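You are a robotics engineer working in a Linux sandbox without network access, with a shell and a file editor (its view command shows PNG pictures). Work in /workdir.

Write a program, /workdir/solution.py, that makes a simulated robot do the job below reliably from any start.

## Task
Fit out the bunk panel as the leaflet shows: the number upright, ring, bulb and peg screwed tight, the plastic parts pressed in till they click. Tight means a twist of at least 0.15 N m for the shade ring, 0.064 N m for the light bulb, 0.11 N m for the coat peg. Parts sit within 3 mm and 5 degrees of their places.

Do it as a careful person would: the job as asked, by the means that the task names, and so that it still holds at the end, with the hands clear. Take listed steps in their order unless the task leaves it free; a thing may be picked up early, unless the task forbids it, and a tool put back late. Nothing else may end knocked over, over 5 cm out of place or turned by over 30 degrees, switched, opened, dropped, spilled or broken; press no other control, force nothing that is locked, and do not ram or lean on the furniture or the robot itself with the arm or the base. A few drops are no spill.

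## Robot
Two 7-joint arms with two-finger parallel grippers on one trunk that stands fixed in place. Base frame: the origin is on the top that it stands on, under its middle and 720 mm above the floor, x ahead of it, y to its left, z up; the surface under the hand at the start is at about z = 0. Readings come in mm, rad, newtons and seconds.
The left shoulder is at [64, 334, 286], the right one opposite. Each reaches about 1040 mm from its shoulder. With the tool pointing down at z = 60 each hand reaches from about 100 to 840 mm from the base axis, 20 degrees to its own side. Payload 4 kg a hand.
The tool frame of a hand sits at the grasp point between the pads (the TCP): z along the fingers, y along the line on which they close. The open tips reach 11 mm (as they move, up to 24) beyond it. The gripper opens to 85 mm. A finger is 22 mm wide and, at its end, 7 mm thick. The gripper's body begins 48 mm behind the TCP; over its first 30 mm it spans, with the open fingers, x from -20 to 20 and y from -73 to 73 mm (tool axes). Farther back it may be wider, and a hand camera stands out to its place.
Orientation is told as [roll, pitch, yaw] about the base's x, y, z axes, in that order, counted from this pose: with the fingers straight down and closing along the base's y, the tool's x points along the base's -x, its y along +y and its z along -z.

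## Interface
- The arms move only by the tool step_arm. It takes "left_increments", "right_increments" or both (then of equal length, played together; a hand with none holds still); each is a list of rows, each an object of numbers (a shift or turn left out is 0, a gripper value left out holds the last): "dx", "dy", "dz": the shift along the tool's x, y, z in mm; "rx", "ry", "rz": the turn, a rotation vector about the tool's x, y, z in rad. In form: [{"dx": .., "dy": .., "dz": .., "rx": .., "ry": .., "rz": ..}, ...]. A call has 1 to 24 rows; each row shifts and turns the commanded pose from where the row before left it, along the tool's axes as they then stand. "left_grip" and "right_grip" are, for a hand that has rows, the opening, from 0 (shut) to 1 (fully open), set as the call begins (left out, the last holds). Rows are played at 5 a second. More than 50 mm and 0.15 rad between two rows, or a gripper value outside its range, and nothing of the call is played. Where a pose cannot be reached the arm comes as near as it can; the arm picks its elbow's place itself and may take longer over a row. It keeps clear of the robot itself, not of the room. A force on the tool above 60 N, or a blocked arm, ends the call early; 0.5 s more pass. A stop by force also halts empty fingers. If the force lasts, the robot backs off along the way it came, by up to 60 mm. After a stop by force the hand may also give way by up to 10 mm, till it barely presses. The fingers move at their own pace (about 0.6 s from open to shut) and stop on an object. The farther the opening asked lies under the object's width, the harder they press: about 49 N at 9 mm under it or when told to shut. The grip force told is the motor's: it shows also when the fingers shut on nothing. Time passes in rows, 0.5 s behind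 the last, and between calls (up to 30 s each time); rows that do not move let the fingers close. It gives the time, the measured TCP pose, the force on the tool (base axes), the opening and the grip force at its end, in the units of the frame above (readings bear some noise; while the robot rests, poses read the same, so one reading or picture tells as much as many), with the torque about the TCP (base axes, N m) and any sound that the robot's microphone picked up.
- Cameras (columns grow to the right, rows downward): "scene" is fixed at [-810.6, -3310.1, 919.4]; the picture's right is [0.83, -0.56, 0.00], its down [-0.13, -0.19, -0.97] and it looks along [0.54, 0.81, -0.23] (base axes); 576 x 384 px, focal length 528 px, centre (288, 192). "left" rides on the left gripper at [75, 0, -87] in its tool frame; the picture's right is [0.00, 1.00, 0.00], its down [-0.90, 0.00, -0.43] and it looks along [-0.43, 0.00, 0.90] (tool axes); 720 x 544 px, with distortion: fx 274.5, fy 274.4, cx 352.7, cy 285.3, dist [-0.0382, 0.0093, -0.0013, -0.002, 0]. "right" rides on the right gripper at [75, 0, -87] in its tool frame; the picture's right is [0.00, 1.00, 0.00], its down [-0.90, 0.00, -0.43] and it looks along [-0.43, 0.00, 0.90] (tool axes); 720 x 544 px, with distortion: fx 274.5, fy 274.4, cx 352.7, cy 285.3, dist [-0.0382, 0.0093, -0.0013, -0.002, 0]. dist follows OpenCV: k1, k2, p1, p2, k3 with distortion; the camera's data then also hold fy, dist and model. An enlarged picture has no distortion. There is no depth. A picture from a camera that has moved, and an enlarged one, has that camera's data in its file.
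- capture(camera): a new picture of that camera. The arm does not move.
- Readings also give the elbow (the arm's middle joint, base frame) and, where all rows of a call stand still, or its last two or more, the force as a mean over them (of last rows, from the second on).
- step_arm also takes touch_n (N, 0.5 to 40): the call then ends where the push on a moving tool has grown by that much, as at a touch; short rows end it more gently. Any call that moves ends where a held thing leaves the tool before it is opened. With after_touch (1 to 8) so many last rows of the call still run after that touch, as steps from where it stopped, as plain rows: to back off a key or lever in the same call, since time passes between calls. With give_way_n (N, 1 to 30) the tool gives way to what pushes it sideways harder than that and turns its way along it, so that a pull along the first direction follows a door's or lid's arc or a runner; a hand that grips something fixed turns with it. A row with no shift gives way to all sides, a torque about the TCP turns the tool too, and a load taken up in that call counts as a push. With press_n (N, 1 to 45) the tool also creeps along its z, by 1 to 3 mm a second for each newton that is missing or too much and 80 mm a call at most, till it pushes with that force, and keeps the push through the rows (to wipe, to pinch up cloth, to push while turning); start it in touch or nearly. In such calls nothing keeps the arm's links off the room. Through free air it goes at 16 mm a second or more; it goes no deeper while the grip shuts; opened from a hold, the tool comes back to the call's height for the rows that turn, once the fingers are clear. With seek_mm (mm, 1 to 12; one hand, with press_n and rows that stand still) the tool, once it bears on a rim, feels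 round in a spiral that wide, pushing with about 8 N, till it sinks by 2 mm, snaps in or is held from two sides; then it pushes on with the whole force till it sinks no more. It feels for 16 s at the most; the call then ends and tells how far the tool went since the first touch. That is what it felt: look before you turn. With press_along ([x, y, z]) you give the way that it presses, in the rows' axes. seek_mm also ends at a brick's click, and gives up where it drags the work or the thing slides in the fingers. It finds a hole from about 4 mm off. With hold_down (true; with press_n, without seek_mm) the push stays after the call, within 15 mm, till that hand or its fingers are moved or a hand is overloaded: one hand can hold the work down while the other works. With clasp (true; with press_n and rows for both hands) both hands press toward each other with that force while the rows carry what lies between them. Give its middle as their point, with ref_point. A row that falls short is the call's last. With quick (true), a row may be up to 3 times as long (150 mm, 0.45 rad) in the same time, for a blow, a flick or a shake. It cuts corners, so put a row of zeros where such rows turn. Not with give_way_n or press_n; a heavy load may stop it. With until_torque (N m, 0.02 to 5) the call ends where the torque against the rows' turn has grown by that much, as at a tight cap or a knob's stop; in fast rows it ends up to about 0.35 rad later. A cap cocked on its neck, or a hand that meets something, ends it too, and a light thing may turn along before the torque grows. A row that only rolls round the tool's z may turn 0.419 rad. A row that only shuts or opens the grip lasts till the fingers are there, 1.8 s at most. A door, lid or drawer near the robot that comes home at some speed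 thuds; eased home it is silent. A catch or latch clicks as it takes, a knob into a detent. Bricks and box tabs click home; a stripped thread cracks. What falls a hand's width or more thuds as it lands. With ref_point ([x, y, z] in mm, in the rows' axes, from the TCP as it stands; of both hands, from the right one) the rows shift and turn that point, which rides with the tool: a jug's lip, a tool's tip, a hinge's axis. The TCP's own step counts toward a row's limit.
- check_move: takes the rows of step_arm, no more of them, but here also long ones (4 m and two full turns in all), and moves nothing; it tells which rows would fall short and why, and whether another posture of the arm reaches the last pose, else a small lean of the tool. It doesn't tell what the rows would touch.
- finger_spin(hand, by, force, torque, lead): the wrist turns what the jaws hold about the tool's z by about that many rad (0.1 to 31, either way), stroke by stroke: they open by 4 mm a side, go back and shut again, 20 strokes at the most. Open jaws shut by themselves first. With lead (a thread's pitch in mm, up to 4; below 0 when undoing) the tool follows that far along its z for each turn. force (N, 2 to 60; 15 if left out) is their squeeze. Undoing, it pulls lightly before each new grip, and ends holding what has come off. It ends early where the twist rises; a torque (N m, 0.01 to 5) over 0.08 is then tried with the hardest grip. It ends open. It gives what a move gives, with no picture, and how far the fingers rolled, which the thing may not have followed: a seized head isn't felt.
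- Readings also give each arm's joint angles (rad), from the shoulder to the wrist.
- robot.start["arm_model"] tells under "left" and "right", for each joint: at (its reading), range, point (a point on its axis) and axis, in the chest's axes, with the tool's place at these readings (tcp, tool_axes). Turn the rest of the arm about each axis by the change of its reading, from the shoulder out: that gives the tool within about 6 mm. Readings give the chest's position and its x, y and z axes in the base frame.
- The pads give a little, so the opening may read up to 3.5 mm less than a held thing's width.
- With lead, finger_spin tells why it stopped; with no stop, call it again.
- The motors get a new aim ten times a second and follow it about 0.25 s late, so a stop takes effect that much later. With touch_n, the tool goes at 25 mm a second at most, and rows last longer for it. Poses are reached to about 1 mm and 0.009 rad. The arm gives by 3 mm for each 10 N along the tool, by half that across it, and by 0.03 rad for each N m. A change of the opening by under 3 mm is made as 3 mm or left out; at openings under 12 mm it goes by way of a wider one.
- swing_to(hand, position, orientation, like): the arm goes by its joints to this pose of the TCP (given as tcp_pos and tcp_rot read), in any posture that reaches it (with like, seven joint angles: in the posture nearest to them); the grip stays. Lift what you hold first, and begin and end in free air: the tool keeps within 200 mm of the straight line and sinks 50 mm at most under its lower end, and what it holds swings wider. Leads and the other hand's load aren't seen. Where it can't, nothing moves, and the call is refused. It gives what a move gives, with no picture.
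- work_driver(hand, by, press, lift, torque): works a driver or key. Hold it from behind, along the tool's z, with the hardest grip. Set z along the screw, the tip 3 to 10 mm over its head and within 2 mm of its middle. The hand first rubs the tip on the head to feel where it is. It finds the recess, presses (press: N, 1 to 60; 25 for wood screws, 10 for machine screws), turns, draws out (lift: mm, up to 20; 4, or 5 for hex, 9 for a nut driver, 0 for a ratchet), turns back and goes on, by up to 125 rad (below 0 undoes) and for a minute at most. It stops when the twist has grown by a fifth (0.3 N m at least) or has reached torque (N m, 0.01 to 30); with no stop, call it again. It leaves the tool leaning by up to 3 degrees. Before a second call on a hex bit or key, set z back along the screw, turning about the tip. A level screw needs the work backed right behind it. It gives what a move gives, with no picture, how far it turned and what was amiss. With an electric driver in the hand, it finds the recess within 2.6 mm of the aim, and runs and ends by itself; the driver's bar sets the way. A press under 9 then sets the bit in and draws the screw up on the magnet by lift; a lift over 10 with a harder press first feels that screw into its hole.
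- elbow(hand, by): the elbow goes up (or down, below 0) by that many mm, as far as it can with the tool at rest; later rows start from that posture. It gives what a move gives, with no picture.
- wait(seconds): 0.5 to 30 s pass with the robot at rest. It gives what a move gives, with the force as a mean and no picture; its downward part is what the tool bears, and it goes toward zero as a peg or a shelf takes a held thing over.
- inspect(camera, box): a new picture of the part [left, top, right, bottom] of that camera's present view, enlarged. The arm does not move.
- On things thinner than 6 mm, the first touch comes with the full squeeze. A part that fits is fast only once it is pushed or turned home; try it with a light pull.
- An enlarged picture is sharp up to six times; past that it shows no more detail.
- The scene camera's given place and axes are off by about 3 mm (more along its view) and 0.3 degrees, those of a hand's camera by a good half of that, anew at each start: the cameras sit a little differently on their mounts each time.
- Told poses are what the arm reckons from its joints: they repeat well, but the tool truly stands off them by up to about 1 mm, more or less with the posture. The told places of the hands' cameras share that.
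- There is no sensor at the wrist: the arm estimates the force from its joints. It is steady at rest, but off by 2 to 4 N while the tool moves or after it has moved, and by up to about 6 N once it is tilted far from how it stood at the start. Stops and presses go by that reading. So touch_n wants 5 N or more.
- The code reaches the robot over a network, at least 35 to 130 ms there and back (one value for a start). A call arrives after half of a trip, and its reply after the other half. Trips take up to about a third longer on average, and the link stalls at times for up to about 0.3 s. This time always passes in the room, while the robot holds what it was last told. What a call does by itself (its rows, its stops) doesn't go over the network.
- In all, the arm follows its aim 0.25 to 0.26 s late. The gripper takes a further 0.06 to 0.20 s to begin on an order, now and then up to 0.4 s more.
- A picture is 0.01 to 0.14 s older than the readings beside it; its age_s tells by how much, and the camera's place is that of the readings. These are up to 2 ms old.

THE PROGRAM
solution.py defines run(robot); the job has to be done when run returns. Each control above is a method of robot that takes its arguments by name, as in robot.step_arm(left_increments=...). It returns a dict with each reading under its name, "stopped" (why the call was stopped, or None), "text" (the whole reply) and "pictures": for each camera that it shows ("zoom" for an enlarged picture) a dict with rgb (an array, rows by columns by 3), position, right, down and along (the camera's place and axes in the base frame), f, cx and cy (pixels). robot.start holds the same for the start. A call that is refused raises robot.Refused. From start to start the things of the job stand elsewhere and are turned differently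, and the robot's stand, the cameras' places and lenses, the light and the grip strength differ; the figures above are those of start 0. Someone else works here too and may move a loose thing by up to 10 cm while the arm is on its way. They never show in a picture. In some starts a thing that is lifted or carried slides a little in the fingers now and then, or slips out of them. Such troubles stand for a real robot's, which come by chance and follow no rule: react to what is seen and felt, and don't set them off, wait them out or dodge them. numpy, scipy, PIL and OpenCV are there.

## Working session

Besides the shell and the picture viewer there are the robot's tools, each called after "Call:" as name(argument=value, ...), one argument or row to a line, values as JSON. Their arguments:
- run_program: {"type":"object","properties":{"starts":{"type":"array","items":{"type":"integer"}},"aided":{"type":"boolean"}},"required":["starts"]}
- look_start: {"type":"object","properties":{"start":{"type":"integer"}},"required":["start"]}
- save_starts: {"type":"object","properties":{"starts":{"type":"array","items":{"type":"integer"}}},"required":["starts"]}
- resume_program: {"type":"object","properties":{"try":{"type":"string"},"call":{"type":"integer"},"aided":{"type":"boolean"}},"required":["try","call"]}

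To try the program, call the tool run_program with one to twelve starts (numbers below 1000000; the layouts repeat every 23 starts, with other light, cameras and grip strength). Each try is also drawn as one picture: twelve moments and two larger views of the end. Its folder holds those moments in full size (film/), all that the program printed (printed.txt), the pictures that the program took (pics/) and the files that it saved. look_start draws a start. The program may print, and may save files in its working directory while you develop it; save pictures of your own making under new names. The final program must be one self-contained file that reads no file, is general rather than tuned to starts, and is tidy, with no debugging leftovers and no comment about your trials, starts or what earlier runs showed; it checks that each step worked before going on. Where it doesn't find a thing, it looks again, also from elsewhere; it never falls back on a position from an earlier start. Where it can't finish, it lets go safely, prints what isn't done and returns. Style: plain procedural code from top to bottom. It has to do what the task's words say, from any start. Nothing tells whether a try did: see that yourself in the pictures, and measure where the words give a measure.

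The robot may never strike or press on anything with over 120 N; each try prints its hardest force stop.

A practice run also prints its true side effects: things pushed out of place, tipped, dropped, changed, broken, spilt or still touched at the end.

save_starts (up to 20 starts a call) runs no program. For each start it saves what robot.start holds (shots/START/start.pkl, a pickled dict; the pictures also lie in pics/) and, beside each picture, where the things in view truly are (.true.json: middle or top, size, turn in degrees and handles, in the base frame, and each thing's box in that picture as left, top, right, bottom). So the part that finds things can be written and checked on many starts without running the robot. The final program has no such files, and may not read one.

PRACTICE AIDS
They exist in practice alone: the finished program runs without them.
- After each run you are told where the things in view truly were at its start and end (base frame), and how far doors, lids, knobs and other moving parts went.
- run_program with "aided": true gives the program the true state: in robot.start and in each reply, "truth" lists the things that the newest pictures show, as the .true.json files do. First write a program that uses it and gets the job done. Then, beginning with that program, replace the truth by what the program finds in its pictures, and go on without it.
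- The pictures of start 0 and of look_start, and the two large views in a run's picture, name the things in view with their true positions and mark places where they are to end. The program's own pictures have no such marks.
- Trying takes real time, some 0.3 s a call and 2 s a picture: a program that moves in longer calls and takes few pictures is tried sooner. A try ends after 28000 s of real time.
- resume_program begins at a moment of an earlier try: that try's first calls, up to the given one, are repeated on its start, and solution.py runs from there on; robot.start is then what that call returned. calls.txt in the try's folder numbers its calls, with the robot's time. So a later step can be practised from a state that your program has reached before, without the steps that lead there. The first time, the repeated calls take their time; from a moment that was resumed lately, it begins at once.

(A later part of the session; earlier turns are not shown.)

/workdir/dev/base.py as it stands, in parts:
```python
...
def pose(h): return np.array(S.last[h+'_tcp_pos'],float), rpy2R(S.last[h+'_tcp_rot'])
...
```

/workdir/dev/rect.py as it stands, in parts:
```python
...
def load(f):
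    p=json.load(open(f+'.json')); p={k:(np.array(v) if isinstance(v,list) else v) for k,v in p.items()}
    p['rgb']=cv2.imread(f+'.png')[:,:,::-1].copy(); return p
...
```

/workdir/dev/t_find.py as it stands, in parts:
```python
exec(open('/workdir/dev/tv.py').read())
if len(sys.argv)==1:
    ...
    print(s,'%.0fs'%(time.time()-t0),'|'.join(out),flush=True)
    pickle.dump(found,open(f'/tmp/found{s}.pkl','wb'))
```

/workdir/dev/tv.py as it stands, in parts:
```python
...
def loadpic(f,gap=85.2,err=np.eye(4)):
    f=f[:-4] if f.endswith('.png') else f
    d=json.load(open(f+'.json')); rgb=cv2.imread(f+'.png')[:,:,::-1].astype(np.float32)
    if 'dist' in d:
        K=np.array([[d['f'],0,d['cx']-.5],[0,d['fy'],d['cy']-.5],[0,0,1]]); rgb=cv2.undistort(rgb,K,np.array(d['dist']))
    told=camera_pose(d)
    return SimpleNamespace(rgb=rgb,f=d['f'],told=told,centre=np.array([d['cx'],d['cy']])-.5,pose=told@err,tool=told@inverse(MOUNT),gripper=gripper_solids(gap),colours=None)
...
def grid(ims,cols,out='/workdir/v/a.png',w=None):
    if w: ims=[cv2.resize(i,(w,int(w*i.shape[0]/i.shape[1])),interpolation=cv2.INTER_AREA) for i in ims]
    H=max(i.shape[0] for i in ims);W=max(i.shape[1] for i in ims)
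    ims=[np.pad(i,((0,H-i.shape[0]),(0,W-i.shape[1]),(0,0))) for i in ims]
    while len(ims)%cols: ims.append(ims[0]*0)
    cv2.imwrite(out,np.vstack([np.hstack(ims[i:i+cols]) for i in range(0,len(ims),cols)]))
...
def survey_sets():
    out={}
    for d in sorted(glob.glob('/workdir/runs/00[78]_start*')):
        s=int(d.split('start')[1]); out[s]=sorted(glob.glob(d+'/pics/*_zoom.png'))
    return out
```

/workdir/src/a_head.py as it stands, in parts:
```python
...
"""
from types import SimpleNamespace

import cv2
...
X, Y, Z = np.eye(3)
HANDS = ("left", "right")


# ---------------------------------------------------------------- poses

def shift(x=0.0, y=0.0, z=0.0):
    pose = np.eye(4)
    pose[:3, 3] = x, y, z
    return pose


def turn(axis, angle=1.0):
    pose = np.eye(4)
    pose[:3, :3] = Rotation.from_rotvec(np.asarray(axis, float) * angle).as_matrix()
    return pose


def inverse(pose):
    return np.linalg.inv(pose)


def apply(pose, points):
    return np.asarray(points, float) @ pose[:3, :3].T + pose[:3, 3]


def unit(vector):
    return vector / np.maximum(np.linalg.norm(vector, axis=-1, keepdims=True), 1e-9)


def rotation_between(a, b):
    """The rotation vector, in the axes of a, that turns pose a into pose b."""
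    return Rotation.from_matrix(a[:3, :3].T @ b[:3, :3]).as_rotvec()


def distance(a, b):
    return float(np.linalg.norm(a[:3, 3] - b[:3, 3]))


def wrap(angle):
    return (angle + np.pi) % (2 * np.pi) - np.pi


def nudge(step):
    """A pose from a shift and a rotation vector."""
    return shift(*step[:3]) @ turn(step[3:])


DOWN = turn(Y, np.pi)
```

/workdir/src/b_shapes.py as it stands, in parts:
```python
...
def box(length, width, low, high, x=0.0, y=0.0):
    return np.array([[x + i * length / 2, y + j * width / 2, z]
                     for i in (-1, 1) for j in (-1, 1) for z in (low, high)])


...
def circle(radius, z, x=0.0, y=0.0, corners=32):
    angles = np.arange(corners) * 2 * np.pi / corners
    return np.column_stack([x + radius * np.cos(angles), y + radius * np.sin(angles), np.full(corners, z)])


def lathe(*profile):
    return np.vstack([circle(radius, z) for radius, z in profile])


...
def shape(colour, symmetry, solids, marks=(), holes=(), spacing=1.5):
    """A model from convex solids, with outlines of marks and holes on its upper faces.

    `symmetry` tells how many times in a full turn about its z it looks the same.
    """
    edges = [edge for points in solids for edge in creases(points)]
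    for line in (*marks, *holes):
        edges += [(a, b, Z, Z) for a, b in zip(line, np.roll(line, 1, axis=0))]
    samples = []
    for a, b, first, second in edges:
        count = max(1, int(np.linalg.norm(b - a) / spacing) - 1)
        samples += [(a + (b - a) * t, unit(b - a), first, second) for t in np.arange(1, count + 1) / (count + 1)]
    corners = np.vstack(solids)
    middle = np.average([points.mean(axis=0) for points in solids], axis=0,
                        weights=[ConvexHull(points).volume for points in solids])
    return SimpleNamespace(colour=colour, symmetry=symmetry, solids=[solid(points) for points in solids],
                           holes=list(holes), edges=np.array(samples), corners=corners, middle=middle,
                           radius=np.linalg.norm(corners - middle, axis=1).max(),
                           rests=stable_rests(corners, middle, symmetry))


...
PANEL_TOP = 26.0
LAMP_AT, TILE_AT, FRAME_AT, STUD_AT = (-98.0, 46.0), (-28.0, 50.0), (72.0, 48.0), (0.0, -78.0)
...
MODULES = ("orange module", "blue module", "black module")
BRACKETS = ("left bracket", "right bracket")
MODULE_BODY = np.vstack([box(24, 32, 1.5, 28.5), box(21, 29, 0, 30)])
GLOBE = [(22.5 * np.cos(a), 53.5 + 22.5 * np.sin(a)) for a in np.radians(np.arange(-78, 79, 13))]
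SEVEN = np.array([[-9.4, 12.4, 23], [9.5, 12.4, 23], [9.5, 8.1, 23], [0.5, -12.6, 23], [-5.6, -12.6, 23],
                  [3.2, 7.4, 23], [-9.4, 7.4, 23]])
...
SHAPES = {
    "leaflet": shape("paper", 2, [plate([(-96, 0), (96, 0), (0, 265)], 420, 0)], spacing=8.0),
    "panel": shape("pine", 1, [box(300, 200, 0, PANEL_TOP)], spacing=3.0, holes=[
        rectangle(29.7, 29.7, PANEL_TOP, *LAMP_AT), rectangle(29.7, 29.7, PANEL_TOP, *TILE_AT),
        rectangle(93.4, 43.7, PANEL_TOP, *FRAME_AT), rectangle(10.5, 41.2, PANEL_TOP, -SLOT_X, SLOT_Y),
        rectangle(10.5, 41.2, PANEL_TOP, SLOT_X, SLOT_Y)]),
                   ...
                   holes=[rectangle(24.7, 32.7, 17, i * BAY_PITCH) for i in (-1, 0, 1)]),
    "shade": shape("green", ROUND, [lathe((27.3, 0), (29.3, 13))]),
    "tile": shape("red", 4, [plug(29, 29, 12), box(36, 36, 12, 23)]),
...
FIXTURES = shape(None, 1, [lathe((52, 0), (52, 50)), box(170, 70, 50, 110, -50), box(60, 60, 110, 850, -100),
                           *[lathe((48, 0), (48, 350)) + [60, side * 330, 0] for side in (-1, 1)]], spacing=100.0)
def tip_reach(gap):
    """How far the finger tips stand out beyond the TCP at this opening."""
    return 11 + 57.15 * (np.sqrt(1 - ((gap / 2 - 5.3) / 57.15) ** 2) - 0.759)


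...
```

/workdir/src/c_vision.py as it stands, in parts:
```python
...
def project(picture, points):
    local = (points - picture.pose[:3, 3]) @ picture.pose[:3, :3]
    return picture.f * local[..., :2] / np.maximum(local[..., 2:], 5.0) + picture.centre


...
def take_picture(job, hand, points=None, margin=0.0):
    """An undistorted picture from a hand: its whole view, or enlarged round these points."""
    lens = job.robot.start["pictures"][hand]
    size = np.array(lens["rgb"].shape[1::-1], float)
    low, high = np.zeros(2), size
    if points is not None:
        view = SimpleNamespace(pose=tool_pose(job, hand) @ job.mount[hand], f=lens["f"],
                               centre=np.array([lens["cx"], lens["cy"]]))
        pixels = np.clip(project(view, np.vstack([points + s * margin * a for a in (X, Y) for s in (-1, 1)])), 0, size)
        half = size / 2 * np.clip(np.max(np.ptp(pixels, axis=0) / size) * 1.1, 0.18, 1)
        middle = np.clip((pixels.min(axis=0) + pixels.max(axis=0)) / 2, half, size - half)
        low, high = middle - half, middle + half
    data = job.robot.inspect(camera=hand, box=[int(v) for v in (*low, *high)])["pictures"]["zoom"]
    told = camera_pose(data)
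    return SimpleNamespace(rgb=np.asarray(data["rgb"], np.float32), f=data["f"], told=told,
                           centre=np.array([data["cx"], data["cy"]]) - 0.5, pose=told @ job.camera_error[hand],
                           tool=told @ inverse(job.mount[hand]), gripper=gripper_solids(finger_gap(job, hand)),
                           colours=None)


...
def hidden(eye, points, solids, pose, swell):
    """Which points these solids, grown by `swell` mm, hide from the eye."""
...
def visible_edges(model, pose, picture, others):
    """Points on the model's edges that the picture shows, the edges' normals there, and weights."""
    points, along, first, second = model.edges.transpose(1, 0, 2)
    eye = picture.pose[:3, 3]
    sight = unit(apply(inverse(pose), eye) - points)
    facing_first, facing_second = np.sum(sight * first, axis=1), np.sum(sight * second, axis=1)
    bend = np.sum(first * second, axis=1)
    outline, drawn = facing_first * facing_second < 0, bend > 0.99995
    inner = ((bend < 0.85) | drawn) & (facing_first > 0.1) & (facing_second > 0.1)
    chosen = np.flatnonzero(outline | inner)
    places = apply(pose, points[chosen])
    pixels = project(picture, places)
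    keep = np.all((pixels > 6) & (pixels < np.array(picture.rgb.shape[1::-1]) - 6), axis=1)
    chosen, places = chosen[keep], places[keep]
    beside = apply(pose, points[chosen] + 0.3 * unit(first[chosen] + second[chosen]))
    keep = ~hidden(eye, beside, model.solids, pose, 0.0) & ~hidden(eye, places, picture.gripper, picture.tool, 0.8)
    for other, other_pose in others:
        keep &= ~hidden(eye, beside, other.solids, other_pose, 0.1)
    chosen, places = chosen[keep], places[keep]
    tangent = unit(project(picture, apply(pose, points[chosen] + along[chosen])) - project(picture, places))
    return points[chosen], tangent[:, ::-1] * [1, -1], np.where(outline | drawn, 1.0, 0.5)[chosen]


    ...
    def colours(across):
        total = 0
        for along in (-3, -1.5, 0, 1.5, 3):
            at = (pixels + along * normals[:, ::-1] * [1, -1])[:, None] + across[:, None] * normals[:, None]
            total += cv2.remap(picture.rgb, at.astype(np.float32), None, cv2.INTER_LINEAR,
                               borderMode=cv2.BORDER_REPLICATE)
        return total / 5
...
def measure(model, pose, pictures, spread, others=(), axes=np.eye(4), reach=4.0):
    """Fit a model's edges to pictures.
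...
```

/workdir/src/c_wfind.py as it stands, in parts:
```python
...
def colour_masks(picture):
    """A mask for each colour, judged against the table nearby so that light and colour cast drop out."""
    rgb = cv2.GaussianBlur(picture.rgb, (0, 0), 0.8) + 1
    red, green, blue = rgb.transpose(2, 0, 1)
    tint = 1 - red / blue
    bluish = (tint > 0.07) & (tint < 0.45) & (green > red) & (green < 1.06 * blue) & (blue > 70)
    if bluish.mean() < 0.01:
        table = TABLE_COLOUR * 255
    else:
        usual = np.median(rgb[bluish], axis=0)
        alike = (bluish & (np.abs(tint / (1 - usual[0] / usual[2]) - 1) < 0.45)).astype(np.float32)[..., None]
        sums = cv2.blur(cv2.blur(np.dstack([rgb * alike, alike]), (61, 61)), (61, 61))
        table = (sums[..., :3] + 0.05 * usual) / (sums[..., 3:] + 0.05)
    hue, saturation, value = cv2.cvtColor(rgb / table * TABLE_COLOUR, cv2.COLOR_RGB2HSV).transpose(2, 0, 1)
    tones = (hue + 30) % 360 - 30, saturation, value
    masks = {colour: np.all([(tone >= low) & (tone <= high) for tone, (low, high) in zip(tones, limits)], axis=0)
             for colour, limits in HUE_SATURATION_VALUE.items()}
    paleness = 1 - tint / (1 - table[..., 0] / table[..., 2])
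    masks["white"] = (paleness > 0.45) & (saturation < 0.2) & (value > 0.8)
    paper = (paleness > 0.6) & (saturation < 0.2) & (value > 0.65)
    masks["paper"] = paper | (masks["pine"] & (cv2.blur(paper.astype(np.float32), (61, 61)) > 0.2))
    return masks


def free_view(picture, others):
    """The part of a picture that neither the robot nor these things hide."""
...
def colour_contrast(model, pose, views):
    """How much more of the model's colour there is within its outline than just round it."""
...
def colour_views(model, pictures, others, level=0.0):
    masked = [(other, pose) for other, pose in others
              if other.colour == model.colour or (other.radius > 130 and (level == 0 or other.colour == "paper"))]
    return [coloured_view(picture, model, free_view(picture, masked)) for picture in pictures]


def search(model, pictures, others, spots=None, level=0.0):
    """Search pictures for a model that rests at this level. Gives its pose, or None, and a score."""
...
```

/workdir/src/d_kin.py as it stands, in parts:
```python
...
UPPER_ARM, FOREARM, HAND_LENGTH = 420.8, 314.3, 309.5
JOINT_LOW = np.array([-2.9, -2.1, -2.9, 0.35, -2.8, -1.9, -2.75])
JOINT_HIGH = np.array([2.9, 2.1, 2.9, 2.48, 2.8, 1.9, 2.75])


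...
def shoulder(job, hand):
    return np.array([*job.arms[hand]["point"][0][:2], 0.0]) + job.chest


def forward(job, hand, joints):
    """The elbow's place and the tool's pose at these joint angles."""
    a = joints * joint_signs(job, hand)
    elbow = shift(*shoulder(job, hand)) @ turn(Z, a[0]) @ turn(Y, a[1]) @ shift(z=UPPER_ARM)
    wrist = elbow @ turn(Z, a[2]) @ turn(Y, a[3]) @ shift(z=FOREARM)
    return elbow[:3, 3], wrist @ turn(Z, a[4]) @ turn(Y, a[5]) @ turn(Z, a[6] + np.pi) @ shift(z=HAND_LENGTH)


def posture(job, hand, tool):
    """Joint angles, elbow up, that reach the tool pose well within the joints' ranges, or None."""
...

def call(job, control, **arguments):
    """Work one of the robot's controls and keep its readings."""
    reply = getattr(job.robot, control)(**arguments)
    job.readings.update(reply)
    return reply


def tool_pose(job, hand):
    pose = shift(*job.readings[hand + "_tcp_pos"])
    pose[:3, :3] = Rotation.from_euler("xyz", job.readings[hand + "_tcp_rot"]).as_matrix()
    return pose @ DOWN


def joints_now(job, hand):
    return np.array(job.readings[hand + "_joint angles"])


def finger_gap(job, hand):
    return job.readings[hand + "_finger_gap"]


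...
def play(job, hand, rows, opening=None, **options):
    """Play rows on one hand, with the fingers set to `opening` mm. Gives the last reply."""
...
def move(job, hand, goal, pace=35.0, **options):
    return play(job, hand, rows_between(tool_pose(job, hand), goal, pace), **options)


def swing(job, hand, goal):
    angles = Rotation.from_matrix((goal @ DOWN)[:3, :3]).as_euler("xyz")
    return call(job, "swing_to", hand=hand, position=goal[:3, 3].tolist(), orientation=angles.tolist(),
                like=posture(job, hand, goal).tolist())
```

```bash
cd /workdir
cat > dev/t_face.py <<'E'
exec(open('/workdir/dev/tv.py').read())
sets=survey_sets(); rows=[]
for s in list(sets)[:14]:
    pics=[loadpic(f) for f in sets[s]]; found=pickle.load(open(f'/tmp/found{s}.pkl','rb'))
    for k in MODULES:
        T=found[k]
        for z,sg in((30,1),(0,-1)):
            u,v=np.meshgrid(np.arange(-14,14,.25),np.arange(-18,18,.25)); pts=apply(T,np.dstack([u,v,u*0+z]))
            best=None
            for p in pics:
                d=p.pose[:3,3]-apply(T,[0,0,z]); f=unit(d)@T[:3,2]*sg; px=project(p,pts); c=px[72,56].astype(int)
                if f>0.1 and 0<c[0]<p.rgb.shape[1] and 0<c[1]<p.rgb.shape[0] and free_view(p,[(SHAPES['leaflet'],found['leaflet'])])[c[1],c[0]]:
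                    q=f/np.linalg.norm(d)
                    if best is None or q>best[0]: best=(q,f,cv2.remap(p.rgb,px.astype(np.float32),None,cv2.INTER_CUBIC))
            im=np.zeros((144,112,3),np.uint8) if best is None else np.clip(best[2][:,:,::-1],0,255).astype(np.uint8).copy()
            if best: cv2.putText(im,'%d %.2f'%(s,best[1]),(2,12),0,.4,(255,0,255))
            rows.append(im)
grid(rows,12)
E
python3 dev/t_face.py
```

```text
(no output)
```

View /workdir/v/a.png

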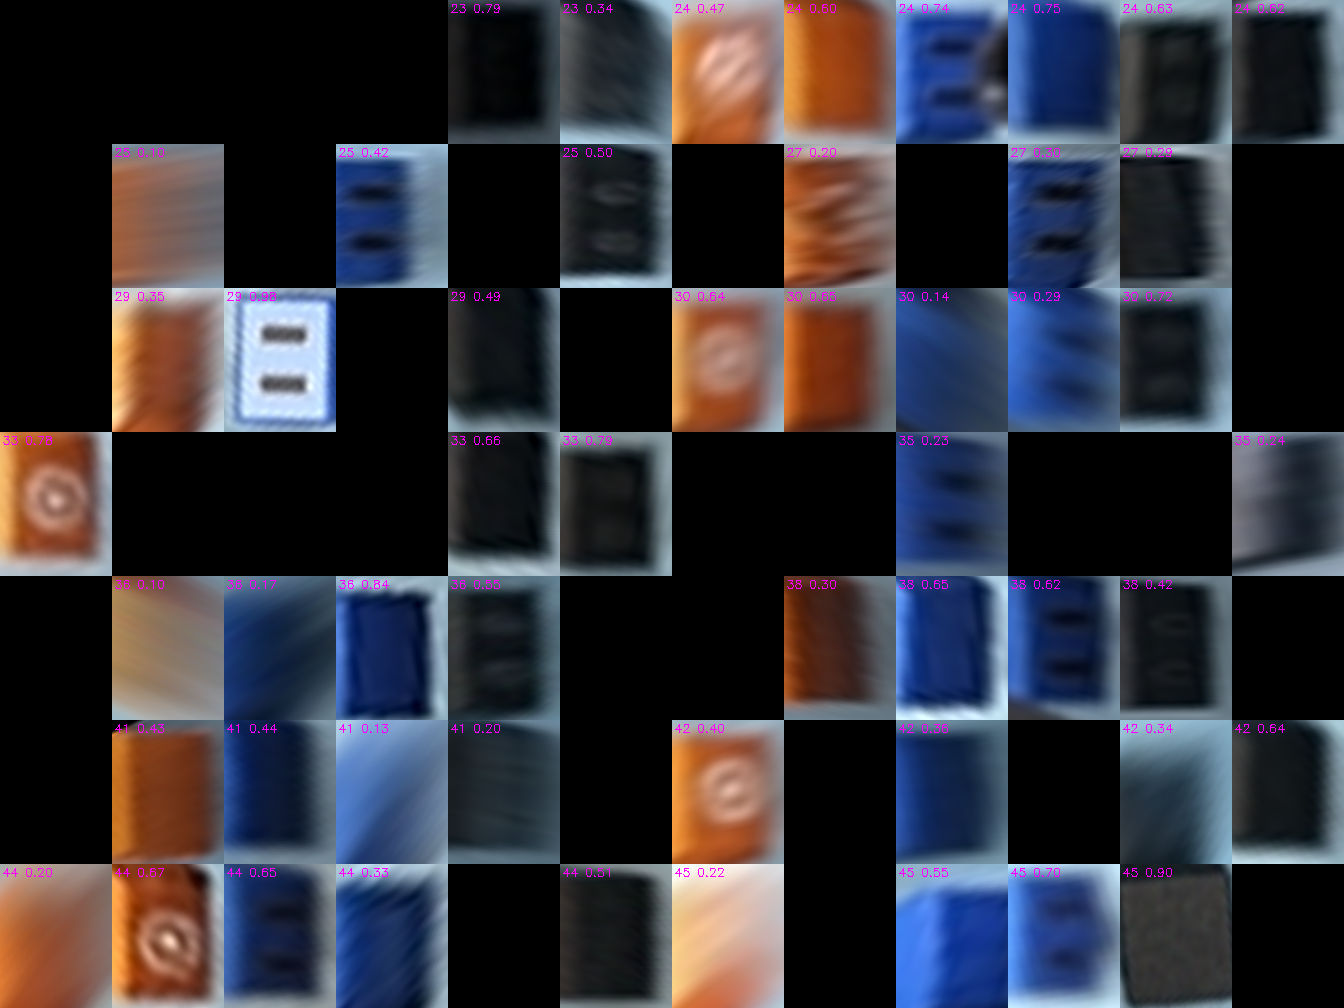

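```bash
cd /workdir; head -c 2500 runs/003_start0/printed.txt | tail -c 1500; echo; grep -m3 -i "dict_keys" runs/003_start0/printed.txt | cut -c1-900; head -30 runs/006_start7/calls.txt | cut -c1-200; python3 -c "
import pickle;s=pickle.load(open('shots/0/start.pkl','rb'));print(s.keys());print(s['arm_model']['left'])"
```

```text
, -154.0, 18.0], 'size': [45.0, 45.0, 76.0], 'yaw': -164.0, 'tilt': 71, 'foot_top_z': [-20.0, 56.0]}, {'name': 'module frame', 'centre': [295.0, -553.0, 9.0], 'size': [108.0, 54.0, 17.0], 'yaw': -3.0, 'tilt': 0, 'foot_top_z': [0.0, 17.0]}, {'name': 'touch switch module', 'centre': [329.0, -698.0, 12.0], 'size': [24.0, 32.0, 30.0], 'yaw': -82.0, 'tilt': 90, 'foot_top_z': [0.0, 24.0]}, {'name': 'wide port module', 'centre': [406.0, -665.0, 12.0], 'size': [24.0, 32.0, 30.0], 'yaw': -70.0, 'tilt': 90, 'foot_top_z': [0.0, 24.0]}, {'name': 'slim port module', 'centre': [159.0, -398.0, 12.0], 'size': [24.0, 32.0, 30.0], 'yaw': -115.0, 'tilt': 90, 'foot_top_z': [0.0, 24.0]}, {'name': 'cover plate', 'centre': [130.0, -550.0, 6.0], 'size': [114.0, 58.0, 12.0], 'yaw': 103.0, 'tilt': 0, 'foot_top_z': [0.0, 12.0]}, {'name': 'bed number tile', 'centre': [301.0, -415.0, 12.0], 'size': [36.0, 36.0, 23.0], 'yaw': -104.0, 'tilt': 0, 'foot_top_z': [0.0, 23.0]}, {'name': 'coat peg', 'centre': [447.0, 141.0, 14.0], 'size': [30.0, 30.0, 40.0], 'yaw': -174.0, 'tilt': 80, 'foot_top_z': [-5.0, 32.0]}, {'name': 'bulb stand', 'centre': [375.0, -407.0, 11.0], 'size': [48.0, 48.0, 22.0], 'yaw': -90.0, 'tilt': 0, 'foot_top_z': [0.0, 22.0]}]
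time: 1.2
left_tcp_pos: [299.8, -21.3, 330.7]
left_tcp_rot: [-0.002, -0.003, 0.0]
left_wrist_force: [2.4, -0.5, 0.0]
left_torque: [0.11, 0.24, -0.11]
left_finger_gap: 85.2
left_grip_force: 0.0
left_joint angles: [0.845, 0.283, -0.173, 1.452, 0.051, 1.407, 2.122]
left_e
dict_keys(['stopped', 'text', 'time', 'left_tcp_pos', 'left_tcp_rot', 'left_wrist_force', 'left_torque', 'left_finger_gap', 'left_grip_force', 'left_joint angles', 'left_elbow', 'right_tcp_pos', 'right_tcp_rot', 'right_wrist_force', 'right_torque', 'right_finger_gap', 'right_grip_force', 'right_joint angles', 'right_elbow', "left joints allow a turn about the tool's z of", 'chest position', 'chest axes', 'truth', 'pictures']) dict_keys([])
dict_keys(['stopped', 'text', 'taken', 'truth', 'pictures'])
1 4.6 s step_arm
2 6.9 s step_arm
3 8.9 s step_arm
4 10.5 s step_arm
5 13.1 s step_arm
6 14.5 s step_arm
7 17.4 s step_arm
8 19.2 s step_arm
9 20.9 s step_arm
10 23.2 s step_arm
11 25.9 s step_arm
12 27.1 s step_arm
13 28.9 s step_arm
14 31.0 s step_arm
15 32.8 s step_arm
16 34.6 s step_arm
17 36.1 s step_arm
18 38.5 s step_arm
19 41.0 s step_arm
20 43.3 s step_arm
21 45.1 s step_arm
22 47.1 s step_arm
23 48.0 s elbow
24 50.5 s step_arm
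25 51.4 s step_arm
26 56.9 s step_arm
27 62.5 s step_arm
28 66.1 s step_arm
29 68.7 s step_arm
30 73.6 s step_arm
dict_keys(['stopped', 'text', 'time', 'left_tcp_pos', 'left_tcp_rot', 'left_wrist_force', 'left_torque', 'left_finger_gap', 'left_grip_force', 'left_joint angles', 'left_elbow', 'right_tcp_pos', 'right_tcp_rot', 'right_wrist_force', 'right_torque', 'right_finger_gap', 'right_grip_force', 'right_joint angles', 'right_elbow', 'chest position', 'chest axes', 'pictures', 'arm_model'])
{'at': [0.75416, 0.43337, -0.12339, 1.46712, 0.0548, 1.24459, 2.25723], 'range': [[-3.05433, 3.05433], [-2.19911, 2.19911], [-3.05433, 3.05433], [0.03491, 2.53073], [-3.05433, 3.05433], [-2.04204, 2.04204], [-3.05433, 3.05433]], 'point': [[60.0, 330.0, -128.3], [63.7, 333.9, 0.0], [132.4, 278.1, 191.0], [192.0, 213.5, 382.2], [312.4, 56.7, 315.7], [375.9, -20.9, 281.8], [375.8, -21.0, 114.3]], 'axis': [[0.0, 0.0, -1.0], [0.6846, 0.7289, 0.0], [0.3061, -0.2875, 0.9075], [0.7608, 0.6469, -0.0517], [0.6009, -0.7322, -0.3206], [0.7731, 0.6343, 0.0003], [0.0001, 0.0003, -1.0]], 'slides': [False, False, False, False, False, False, False], 'tcp': [375.8, -21.0, -27.7], 'tool_axes': [[-1.0, -0.0006, -0.0001], [-0.0006, 1.0, 0.0003], [0.0001, 0.0003, -1.0]]}
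```

```bash
cd /workdir; python3 - <<'E'
s=open('src/a_head.py').read()
s=s.replace("from types import SimpleNamespace\n","from functools import lru_cache\nfrom types import SimpleNamespace\n")
s=s.replace("    pose[:3, :3] = Rotation.from_rotvec(np.asarray(axis, float) * angle).as_matrix()\n","    pose[:3, :3] = cv2.Rodrigues(np.asarray(axis, float) * angle)[0]\n")
s=s.replace('''HANDS = ("left", "right")
''','''HANDS = ("left", "right")


class Trouble(Exception):
    """A step did not go as planned."""
''')
s=s.replace('''def wrap(angle):''','''def angle_between(a, b):
    return float(np.arccos(np.clip((np.sum(a[:3, :3] * b[:3, :3]) - 1) / 2, -1, 1)))


def between(a, b, share):
    """The pose part of the way along the straight move from a to b."""
    return shift(*((b[:3, 3] - a[:3, 3]) * share)) @ a @ turn(rotation_between(a, b), share)


def wrap(angle):''')
open('src/a_head.py','w').write(s)

s=open('src/d_kin.py').read()
s=s.replace('''def call(job''','''def follow(job, hand, joints, goal):
    """The joint angles that a straight move to this pose leads to, or None if it meets a joint's limit."""
    def offset(a, b):
        return np.r_[(b[:3, 3] - a[:3, 3]) / 300, a[:3, :3] @ rotation_between(a, b)]

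    for _ in range(30):
        tool = forward(job, hand, joints)[1]
        error = offset(tool, goal)
        if np.linalg.norm(error) < 0.005:
            return joints
        slopes = np.column_stack([offset(tool, forward(job, hand, joints + 1e-3 * e)[1]) for e in np.eye(7)]) / 1e-3
        step = slopes.T @ np.linalg.solve(slopes @ slopes.T + 1e-3 * np.eye(6), error)
        joints = joints + step * min(1.0, 0.15 / np.abs(step).max())
        if np.any(np.abs(joints) > JOINT_STOP):
            return None
    return None


def call(job''')
s=s.replace('''JOINT_HIGH = np.array([2.9, 2.1, 2.9, 2.48, 2.8, 1.9, 2.75])
''','''JOINT_HIGH = np.array([2.9, 2.1, 2.9, 2.45, 2.8, 1.9, 2.75])
JOINT_STOP = np.array([3.03, 2.18, 3.03, 2.52, 3.03, 2.02, 3.03])
''').replace("0.35, -2.8","0.45, -2.8")
i=s.index('def swing(')
s=s[:i]+'''def set_fingers(job, hand, opening):
    return play(job, hand, [{}] * 3, opening)


def swing(job, hand, goal, joints):
    angles = Rotation.from_matrix((goal @ DOWN)[:3, :3]).as_euler("xyz")
    return call(job, "swing_to", hand=hand, position=goal[:3, 3].tolist(), orientation=angles.tolist(),
                like=joints.tolist())
'''
open('src/d_kin.py','w').write(s)

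s=open('src/c_vision.py').read()
s=s.replace("keep = ~hidden(eye, beside, model.solids, pose, 0.0) & ~hidden(eye, places, picture.gripper, picture.tool, 0.8)",
"keep = drawn[chosen] | ~hidden(eye, beside, model.solids, pose, 0.0)\n    keep &= ~hidden(eye, places, picture.gripper, picture.tool, 0.8)")
s=s.replace("    for other, other_pose in others:\n        keep &=","    for other, other_pose in others:\n        keep &=")
open('src/c_vision.py','w').write(s)

s=open('src/b_shapes.py').read()
s=s.replace("        edges += [(a, b, Z, Z) for a, b in zip(line, np.roll(line, 1, axis=0))]","        normal = Z if line[0, 2] > 0 else -Z\n        edges += [(a, b, normal, normal) for a, b in zip(line, np.roll(line, 1, axis=0))]")
s=s.replace("with outlines of marks and holes on its upper faces","with outlines of marks and holes on its level faces")
s=s.replace('''[lathe((27.3, 0), (29.3, 13))]),''','''[lathe((27.3, 0), (29.3, 13))], marks=[circle(13.5, 0)],
                   holes=[circle(13.5, 2.5)]),''')
s=s.replace('''"pine", 1, [box(300, 200, 0, PANEL_TOP)], spacing''','''"pine", 1, [box(300, 200, 0, PANEL_TOP), lathe((3, 26), (3, 36)) + [*STUD_AT, 0]], spacing''')
open('src/b_shapes.py','w').write(s)
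E
cat > src/e_travel.py <<'E'


# ---------------------------------------------------------------- keeping clear

PARKED = {hand: shift(300, side * 565, 330) @ turn(Z, -side * np.pi / 2) @ DOWN for hand, side in zip(HANDS, (1, -1))}


@lru_cache(maxsize=None)
def hand_spheres(*gaps):
    """Spheres (x, y, z, radius) in the tool's frame that cover the hand at each of these openings."""
    half = [(0, 50, -68, 23), (0, 18, -68, 23), (58, 18, -158, 38)]
    for gap in gaps:
        tip, pad = tip_reach(gap), gap / 2
        half += [(x, pad + y, tip - 1, 1) for x in (-10, -3, 3, 10) for y in (1, 6)]
        half += [(x, pad + 3.5, tip - z, 3.5) for x in (-7.5, 0, 7.5) for z in (5, 12, 19, 26, 34)]
        half += [(0, pad + 8, tip - z, 7.5) for z in (14, 24, 34)]
        half += [(x, pad + 18, tip - 54, 17) for x in (-5, 5)]
    body = [(82, 0, -103, 30), (50, 0, -108, 25), (0, 0, -108, 44)] + [(0, 0, -z, 55) for z in (150, 190, 230, 270)]
    return np.vstack([half, np.array(half) * [1, -1, 1, 1], body])


def carried_spheres(job, hand):
    """Spheres in the tool's frame that cover the hand as it is, with what it holds."""
    spheres = hand_spheres(round(finger_gap(job, hand)))
    if job.held is None or job.held.hand != hand:
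        return spheres
    outline = SHAPES[job.held.name].edges[:, 0]
    outline = apply(inverse(job.held.grip), outline[::len(outline) // 150 + 1])
    return np.vstack([spheres, np.column_stack([outline, np.zeros(len(outline))])])


def clearance(job, centres, radii, skip=()):
    """The least room between these spheres and the things on the table, up to 40 mm."""
    least = 40.0
    for model, pose in [(FIXTURES, np.eye(4)), *scenery(job, *skip)]:
        local = (centres - pose[:3, 3]) @ pose[:3, :3]
        near = np.linalg.norm(local - model.middle, axis=1) - radii < model.radius + least
        for body in model.solids if near.any() else ():
            heights = (local[near] @ body.planes[:, :3].T + body.planes[:, 3]).max(axis=1)
            least = min(least, np.min(heights - radii[near]))
    return least


def scenery(job, *skip):
    """The models and poses of all the things whose places are known, but for these."""
    return [(SHAPES[name], pose) for name, pose in job.places.items() if name not in skip]


def room_at(job, hand, tool, spheres, skip=(), joints=None):
    """The room that hand and arm have with the tool at this pose; below 0 where they don't fit or reach."""
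    centres, radii = apply(tool, spheres[:, :3]), spheres[:, 3]
    above_table = np.min(centres[:, 2] - radii)
    if joints is None and above_table > 1:
        joints = posture(job, hand, tool)
    if joints is None or above_table <= 1:
        return -100.0
    elbow, wrist = forward(job, hand, joints)[0], apply(tool, [0, 0, -HAND_LENGTH])
    arm = np.vstack([np.linspace(shoulder(job, hand), elbow, 7)[3:], np.linspace(elbow, wrist, 6)[1:]])
    return clearance(job, np.vstack([centres, arm]), np.r_[radii, np.full(len(arm), 60)], skip)


def straight_way(job, hand, joints, start, goal, spheres):
    """The joint angles at the end of a straight move, or None if it isn't clear."""
    last = follow(job, hand, joints, goal)
    if last is None:
        return None
    rooms = [room_at(job, hand, between(start, goal, share), spheres, joints=joints + share * (last - joints))
             for share in np.linspace(0, 1, int(distance(start, goal) / 20 + angle_between(start, goal) / 0.15) + 2)]
    return last if min(rooms) >= min(12, rooms[0] - 1, rooms[-1] - 1) else None


def swing_way(job, hand, first, last, spheres):
    """Postures that divide a swing into gentle arcs, or None if it isn't clear."""
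    postures = np.linspace(first, last, int(np.abs(last - first).max() / 0.1) + 6)
    tools = [forward(job, hand, joints)[1] for joints in postures]
    path = np.array([tool[:3, 3] for tool in tools])
    if path[:, 2].min() < 50 or any(room_at(job, hand, tool, spheres, joints=joints) < 18
                                    for tool, joints in zip(tools, postures)):
        return None
    bulge = np.linalg.norm(path - np.linspace(path[0], path[-1], len(path)), axis=1).max()
    sag = min(path[0, 2], path[-1, 2]) - path[:, 2].min()
    return np.linspace(first, last, int(np.sqrt(max(bulge / 150, sag / 30))) + 2)[1:]


def raised(job, hand, pose, height):
    """The pose lifted to this height, and drawn toward the shoulder if the arm's reach asks for it."""
    pose = shift(z=max(0.0, height - pose[2, 3])) @ pose
    inward = unit((shoulder(job, hand) - apply(pose, [0, 0, -HAND_LENGTH])) * [1, 1, 0])
    for pull in (0, 50, 100, 170, -50):
        if posture(job, hand, shift(*(pull * inward)) @ pose) is not None:
            return shift(*(pull * inward)) @ pose
    return pose


def go(job, hand, goal, **options):
    """A straight move that has to get through."""
    if distance(tool_pose(job, hand), goal) > 0.2 or angle_between(tool_pose(job, hand), goal) > 0.003:
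        stopped = move(job, hand, goal, **options)["stopped"]
        if stopped or distance(tool_pose(job, hand), goal) > 8:
            raise Trouble(f"the {hand} arm did not get there ({stopped})")


def travel(job, hand, goal):
    """Bring the tool to this pose by a clear way, with the other arm parked."""
    other = HANDS[1 - HANDS.index(hand)]
    if goal is not PARKED[hand] and distance(tool_pose(job, other), PARKED[other]) > 20:
        travel(job, other, PARKED[other])
    spheres, wanted = carried_spheres(job, hand), posture(job, hand, goal)
    if wanted is None:
        raise Trouble(f"the {hand} arm does not reach")
    start, joints = tool_pose(job, hand), joints_now(job, hand)
    if np.abs(wanted - joints).max() < 1.0:
        last = straight_way(job, hand, joints, start, goal, spheres)
        if last is not None and np.abs(wanted - last).max() < 0.3:
            return go(job, hand, goal)
    for height in (0, 100, 130, 170, 220, 280, 340, 400):
        up, over = raised(job, hand, start, height), raised(job, hand, goal, height)
        first, last = straight_way(job, hand, joints, start, up, spheres), posture(job, hand, over)
        if first is None or last is None or straight_way(job, hand, last, over, goal, spheres) is None:
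            continue
        if swing_way(job, hand, first, last, spheres) is None:
            continue
        go(job, hand, up)
        start, joints = tool_pose(job, hand), joints_now(job, hand)
        stages = swing_way(job, hand, joints, last, spheres)
        if stages is None:
            continue
        for pose, stage in zip([forward(job, hand, stage)[1] for stage in stages[:-1]] + [over], stages):
            stopped = swing(job, hand, pose, stage)["stopped"]
            if stopped:
                raise Trouble(f"the {hand} arm was stopped ({stopped})")
        return go(job, hand, goal)
    raise Trouble(f"no clear way for the {hand} arm")
E
cat > src/f_look.py <<'E'


# ---------------------------------------------------------------- looking round

FOUND = 0.1
IN_BLOCK = {"ledge": shift(0, 50, 4), BRACKETS[0]: shift(-70, -42, 4), BRACKETS[1]: shift(10, -42, 4)}
STEADY = np.array([3, 3, 0.5, 0.003, 0.003, 0.03])


def sight_line(heading, elevation):
    return np.array([np.cos(heading) * np.cos(elevation), np.sin(heading) * np.cos(elevation), np.sin(elevation)])


def viewpoints(job, point, directions, span, hands=HANDS):
    """The hands and tool poses that see a point from `span` mm off in these directions, the nearest first."""
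    options = []
    for rank, direction in enumerate(directions):
        eye = point + span * direction
        if any(hidden(eye, point[None] + 12 * Z, model.solids, pose, 0.0)[0] for model, pose in
               [(FIXTURES, np.eye(4)), *scenery(job)] if apply(pose, model.corners)[:, 2].max() > point[2] + 45):
            continue
        facing = shift(*eye) @ turn(np.cross(Z, direction), 1 / np.sinc(np.arccos(direction[2]) / np.pi))
        for hand in hands:
            for roll in np.radians(np.arange(0, 360, 30)):
                tool = facing @ turn(Z, roll) @ DOWN @ shift(*-job.mount[hand][:3, 3])
                if room_at(job, hand, tool, hand_spheres(85)) > 25:
                    effort = np.abs(posture(job, hand, tool) - joints_now(job, hand)) @ [3, 2, 1, 2, 1, 1, 0.5]
                    options.append((effort + 0.5 * rank, hand, tool))
    return [option[1:] for option in sorted(options, key=lambda option: option[0])]


def look_at(job, point, directions, span, margin):
    """A picture of what lies within `margin` mm of a point, from one of these directions."""
    for hand, tool in viewpoints(job, point, directions, span)[:1]:
        travel(job, hand, tool)
        return take_picture(job, hand, point[None], margin)
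    raise Trouble("no place to look from")


def survey(job, x=300):
    """Pictures of the whole table."""
    pictures = []
    for hand in HANDS:
        for y in (45, 305, 565):
            tool = PARKED[hand].copy()
            tool[:2, 3] = x, np.sign(tool[1, 3]) * y
            if room_at(job, hand, tool, hand_spheres(85)) > 25:
                travel(job, hand, tool)
                pictures.append(take_picture(job, hand))
    return pictures


def calibrate(job, hand, pictures):
    """Work out how this hand's camera sits on its mount, from views of the panel."""
    panel, others, sightings = SHAPES["panel"], scenery(job, "panel"), []
    for picture in pictures:
        pose, agreement = measure(panel, job.places["panel"], [picture], np.array([4, 4, 3, 0.01, 0.01, 0.01]),
                                  others, reach=7.0)
        points = visible_edges(panel, pose, picture, others)[0][::4]
        if agreement > 0.5 and len(points) > 60:
            noise = 0.3 * np.sqrt(len(points)) * picture.f / 250
            sightings.append((picture, points, project(picture, apply(pose, points)), noise))

    def poses(values):
        x, y = job.places["panel"][:2, 3] + values[6:8]
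        yaw = np.arctan2(*job.places["panel"][[1, 0], 0]) + values[8] / 100
        return nudge(values[:6] * [1.5, 1.5, 1.5, 0.003, 0.003, 0.003]), shift(x, y) @ turn(Z, yaw)

    def misfit(values):
        error, pose = poses(values)
        return np.concatenate([values[:6], 0.1 * values[6:]] + [
            (project(SimpleNamespace(pose=p.told @ error, f=p.f, centre=p.centre), apply(pose, points)) - pixels).ravel()
            / noise for p, points, pixels, noise in sightings])

    job.camera_error[hand], job.places["panel"] = poses(least_squares(misfit, np.zeros(9)).x)
    for picture in pictures:
        picture.pose = picture.told @ job.camera_error[hand]


def calibration_views(job, hand):
    """Two pictures of the panel with the hand turned round in between."""
    directions = [Z] + [sight_line(heading, 1.3) for heading in (np.pi, np.pi / 2, -np.pi / 2)]
    tools = [tool for _, tool in viewpoints(job, job.places["panel"][:3, 3], directions, 280, [hand])]
    pictures = []
    for tool in tools[:1] + [tool for tool in tools if angle_between(tool, tools[0]) > 2.5][:1]:
        travel(job, hand, tool)
        pictures.append(take_picture(job, hand, apply(job.places["panel"], SHAPES["panel"].corners)))
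    return pictures


def free_spots(pictures):
    """Points where these pictures show bare table all round."""
    spots = []
    for x in range(160, 560, 60):
        for y in range(-600, 601, 60):
            for picture in pictures:
                pixels = project(picture, np.vstack([circle(radius, 0, x, y) for radius in (25, 50)])).astype(int)
                if np.all((pixels >= 0) & (pixels < picture.rgb.shape[1::-1])) and \
                        picture.colours["table"][pixels[:, 1], pixels[:, 0]].mean() > 0.9:
                    spots.append((x, y))
                    break
    return spots


def nearest_twin(name, pose, like):
    """Of the poses that look the same as this one, the nearest to `like`."""
    symmetry = SHAPES[name].symmetry
    twins = [pose @ turn(Z, 2 * np.pi * i / symmetry) for i in range(symmetry)]
    if name in MODULES:
        twins += [twin @ END_FOR_END for twin in twins]
    return min(twins, key=lambda twin: angle_between(twin, like))


def confirmed(job, name, pose, pictures):
    """The pose measured anew if these pictures show the thing about there, else None."""
    model, others = SHAPES[name], scenery(job, name)
    pose, agreement = measure(model, pose, pictures, STEADY, others)
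    contrast = colour_contrast(model, pose, colour_views(model, pictures, others, level=1.0))
    return pose if agreement > 0.4 and contrast > 0.25 else None


def locate(job, name, pictures):
    """Search pictures for a thing and note its place. Tells whether it was found."""
    model, others = SHAPES[name], scenery(job, name)
    if name in IN_BLOCK and "block" in job.places:
        sides = [job.places["block"] @ turn(Z, yaw) for yaw in (0, np.pi)]
        if name == "ledge" and not any(bracket in job.places for bracket in BRACKETS):
            views = colour_views(model, pictures, others, level=1.0)
            job.places["block"] = max(sides, key=lambda side: colour_contrast(model, side @ IN_BLOCK[name], views))
        pose = confirmed(job, name, job.places["block"] @ IN_BLOCK[name], pictures)
        if pose is not None:
            job.places[name] = pose
            return True
    spots = [(x, y) for x in range(150, 700, 100) for y in range(-500, 501, 100)] if name == "leaflet" else None
    pose, score = search(model, pictures, others, spots)
    if score > FOUND:
        job.places[name] = pose
    return score > FOUND


def first_look(job):
    """Park both arms, survey the table, calibrate the cameras and find everything."""
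    for hand in sorted(HANDS, key=lambda hand: -abs(tool_pose(job, hand)[1, 3])):
        go(job, hand, raised(job, hand, tool_pose(job, hand), 340))
        travel(job, hand, PARKED[hand])
    pictures = []
    for x in (300, 230, 370):
        pictures += survey(job, x)
        if all([locate(job, name, pictures) for name in ("leaflet", "panel", "block")][:2]):
            break
    else:
        raise Trouble("the panel was not found")
    for hand in HANDS:
        pictures += calibration_views(job, hand)
        calibrate(job, hand, [picture for picture in pictures if picture.hand == hand])
    for name in list(SHAPES)[2:]:
        locate(job, name, pictures)
    job.spots = free_spots(pictures)


# ---------------------------------------------------------------- reading marks

def face_shades(picture, pose, points):
    pixels = project(picture, apply(pose, points)).astype(np.float32)
    return cv2.remap(cv2.GaussianBlur(picture.rgb, (0, 0), 1.0), pixels, None, cv2.INTER_LINEAR)


def face_grid(half_x, half_y, z):
    x, y = np.meshgrid(np.arange(-half_x, half_x + 0.1, 0.5), np.arange(-half_y, half_y + 0.1, 0.5))
    return np.dstack([x, y, np.full(x.shape, z)])


def turned_by_number(pose, picture):
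    """The tile's pose with its y pointing up the number, or None if the number can't be read."""
    grid = face_grid(15, 15, 23)
    figure = np.zeros(grid.shape[:2], np.float32)
    cv2.fillPoly(figure, [np.rint(2 * SEVEN[:, :2] + 30).astype(np.int32)], 1)
    poses = [pose @ turn(Z, i * np.pi / 2) for i in range(4)]
    likeness = [np.corrcoef(face_shades(picture, p, grid)[..., 1].ravel(), figure.ravel())[0, 1] for p in poses]
    return poses[np.argmax(likeness)] if max(likeness) > 0.6 else None


def turned_by_face(pose, picture):
    """The module's pose with its z toward the marked end, or None if neither end shows well."""
    for end in (pose, pose @ END_FOR_END):
        if unit(picture.pose[:3, 3] - apply(end, 30 * Z)) @ end[:3, 2] > 0.45:
            shades = np.log(face_shades(picture, end, face_grid(7, 11, 30)) + 25)
            shades -= cv2.GaussianBlur(shades, (0, 0), 5)
            roughness = np.percentile(np.abs(shades).max(axis=2), 97)
            return end if roughness > 0.13 else end @ END_FOR_END
    return None
E
python3 - <<'E'
s=open('/workdir/src/c_vision.py').read()
s=s.replace("return SimpleNamespace(rgb=np.asarray(data[\"rgb\"], np.float32), f=data[\"f\"], told=told,","return SimpleNamespace(rgb=np.asarray(data[\"rgb\"], np.float32), f=data[\"f\"], told=told, hand=hand,")
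open('/workdir/src/c_vision.py','w').write(s)
s=open('/workdir/src/b_shapes.py').read()
s=s.replace("GLOBE = [","END_FOR_END = shift(z=30) @ turn(Y, np.pi)\nGLOBE = [")
open('/workdir/src/b_shapes.py','w').write(s)
s=open('/workdir/src/c_wfind.py').read()
s=s.replace("    return masks\n","    masks[\"table\"] = (np.abs(hue - 207) < 18) & (np.abs(saturation - 0.27) < 0.15) & (value > 0.45)\n    return masks\n")
open('/workdir/src/c_wfind.py','w').write(s)
E
```

```text
(no output)
```

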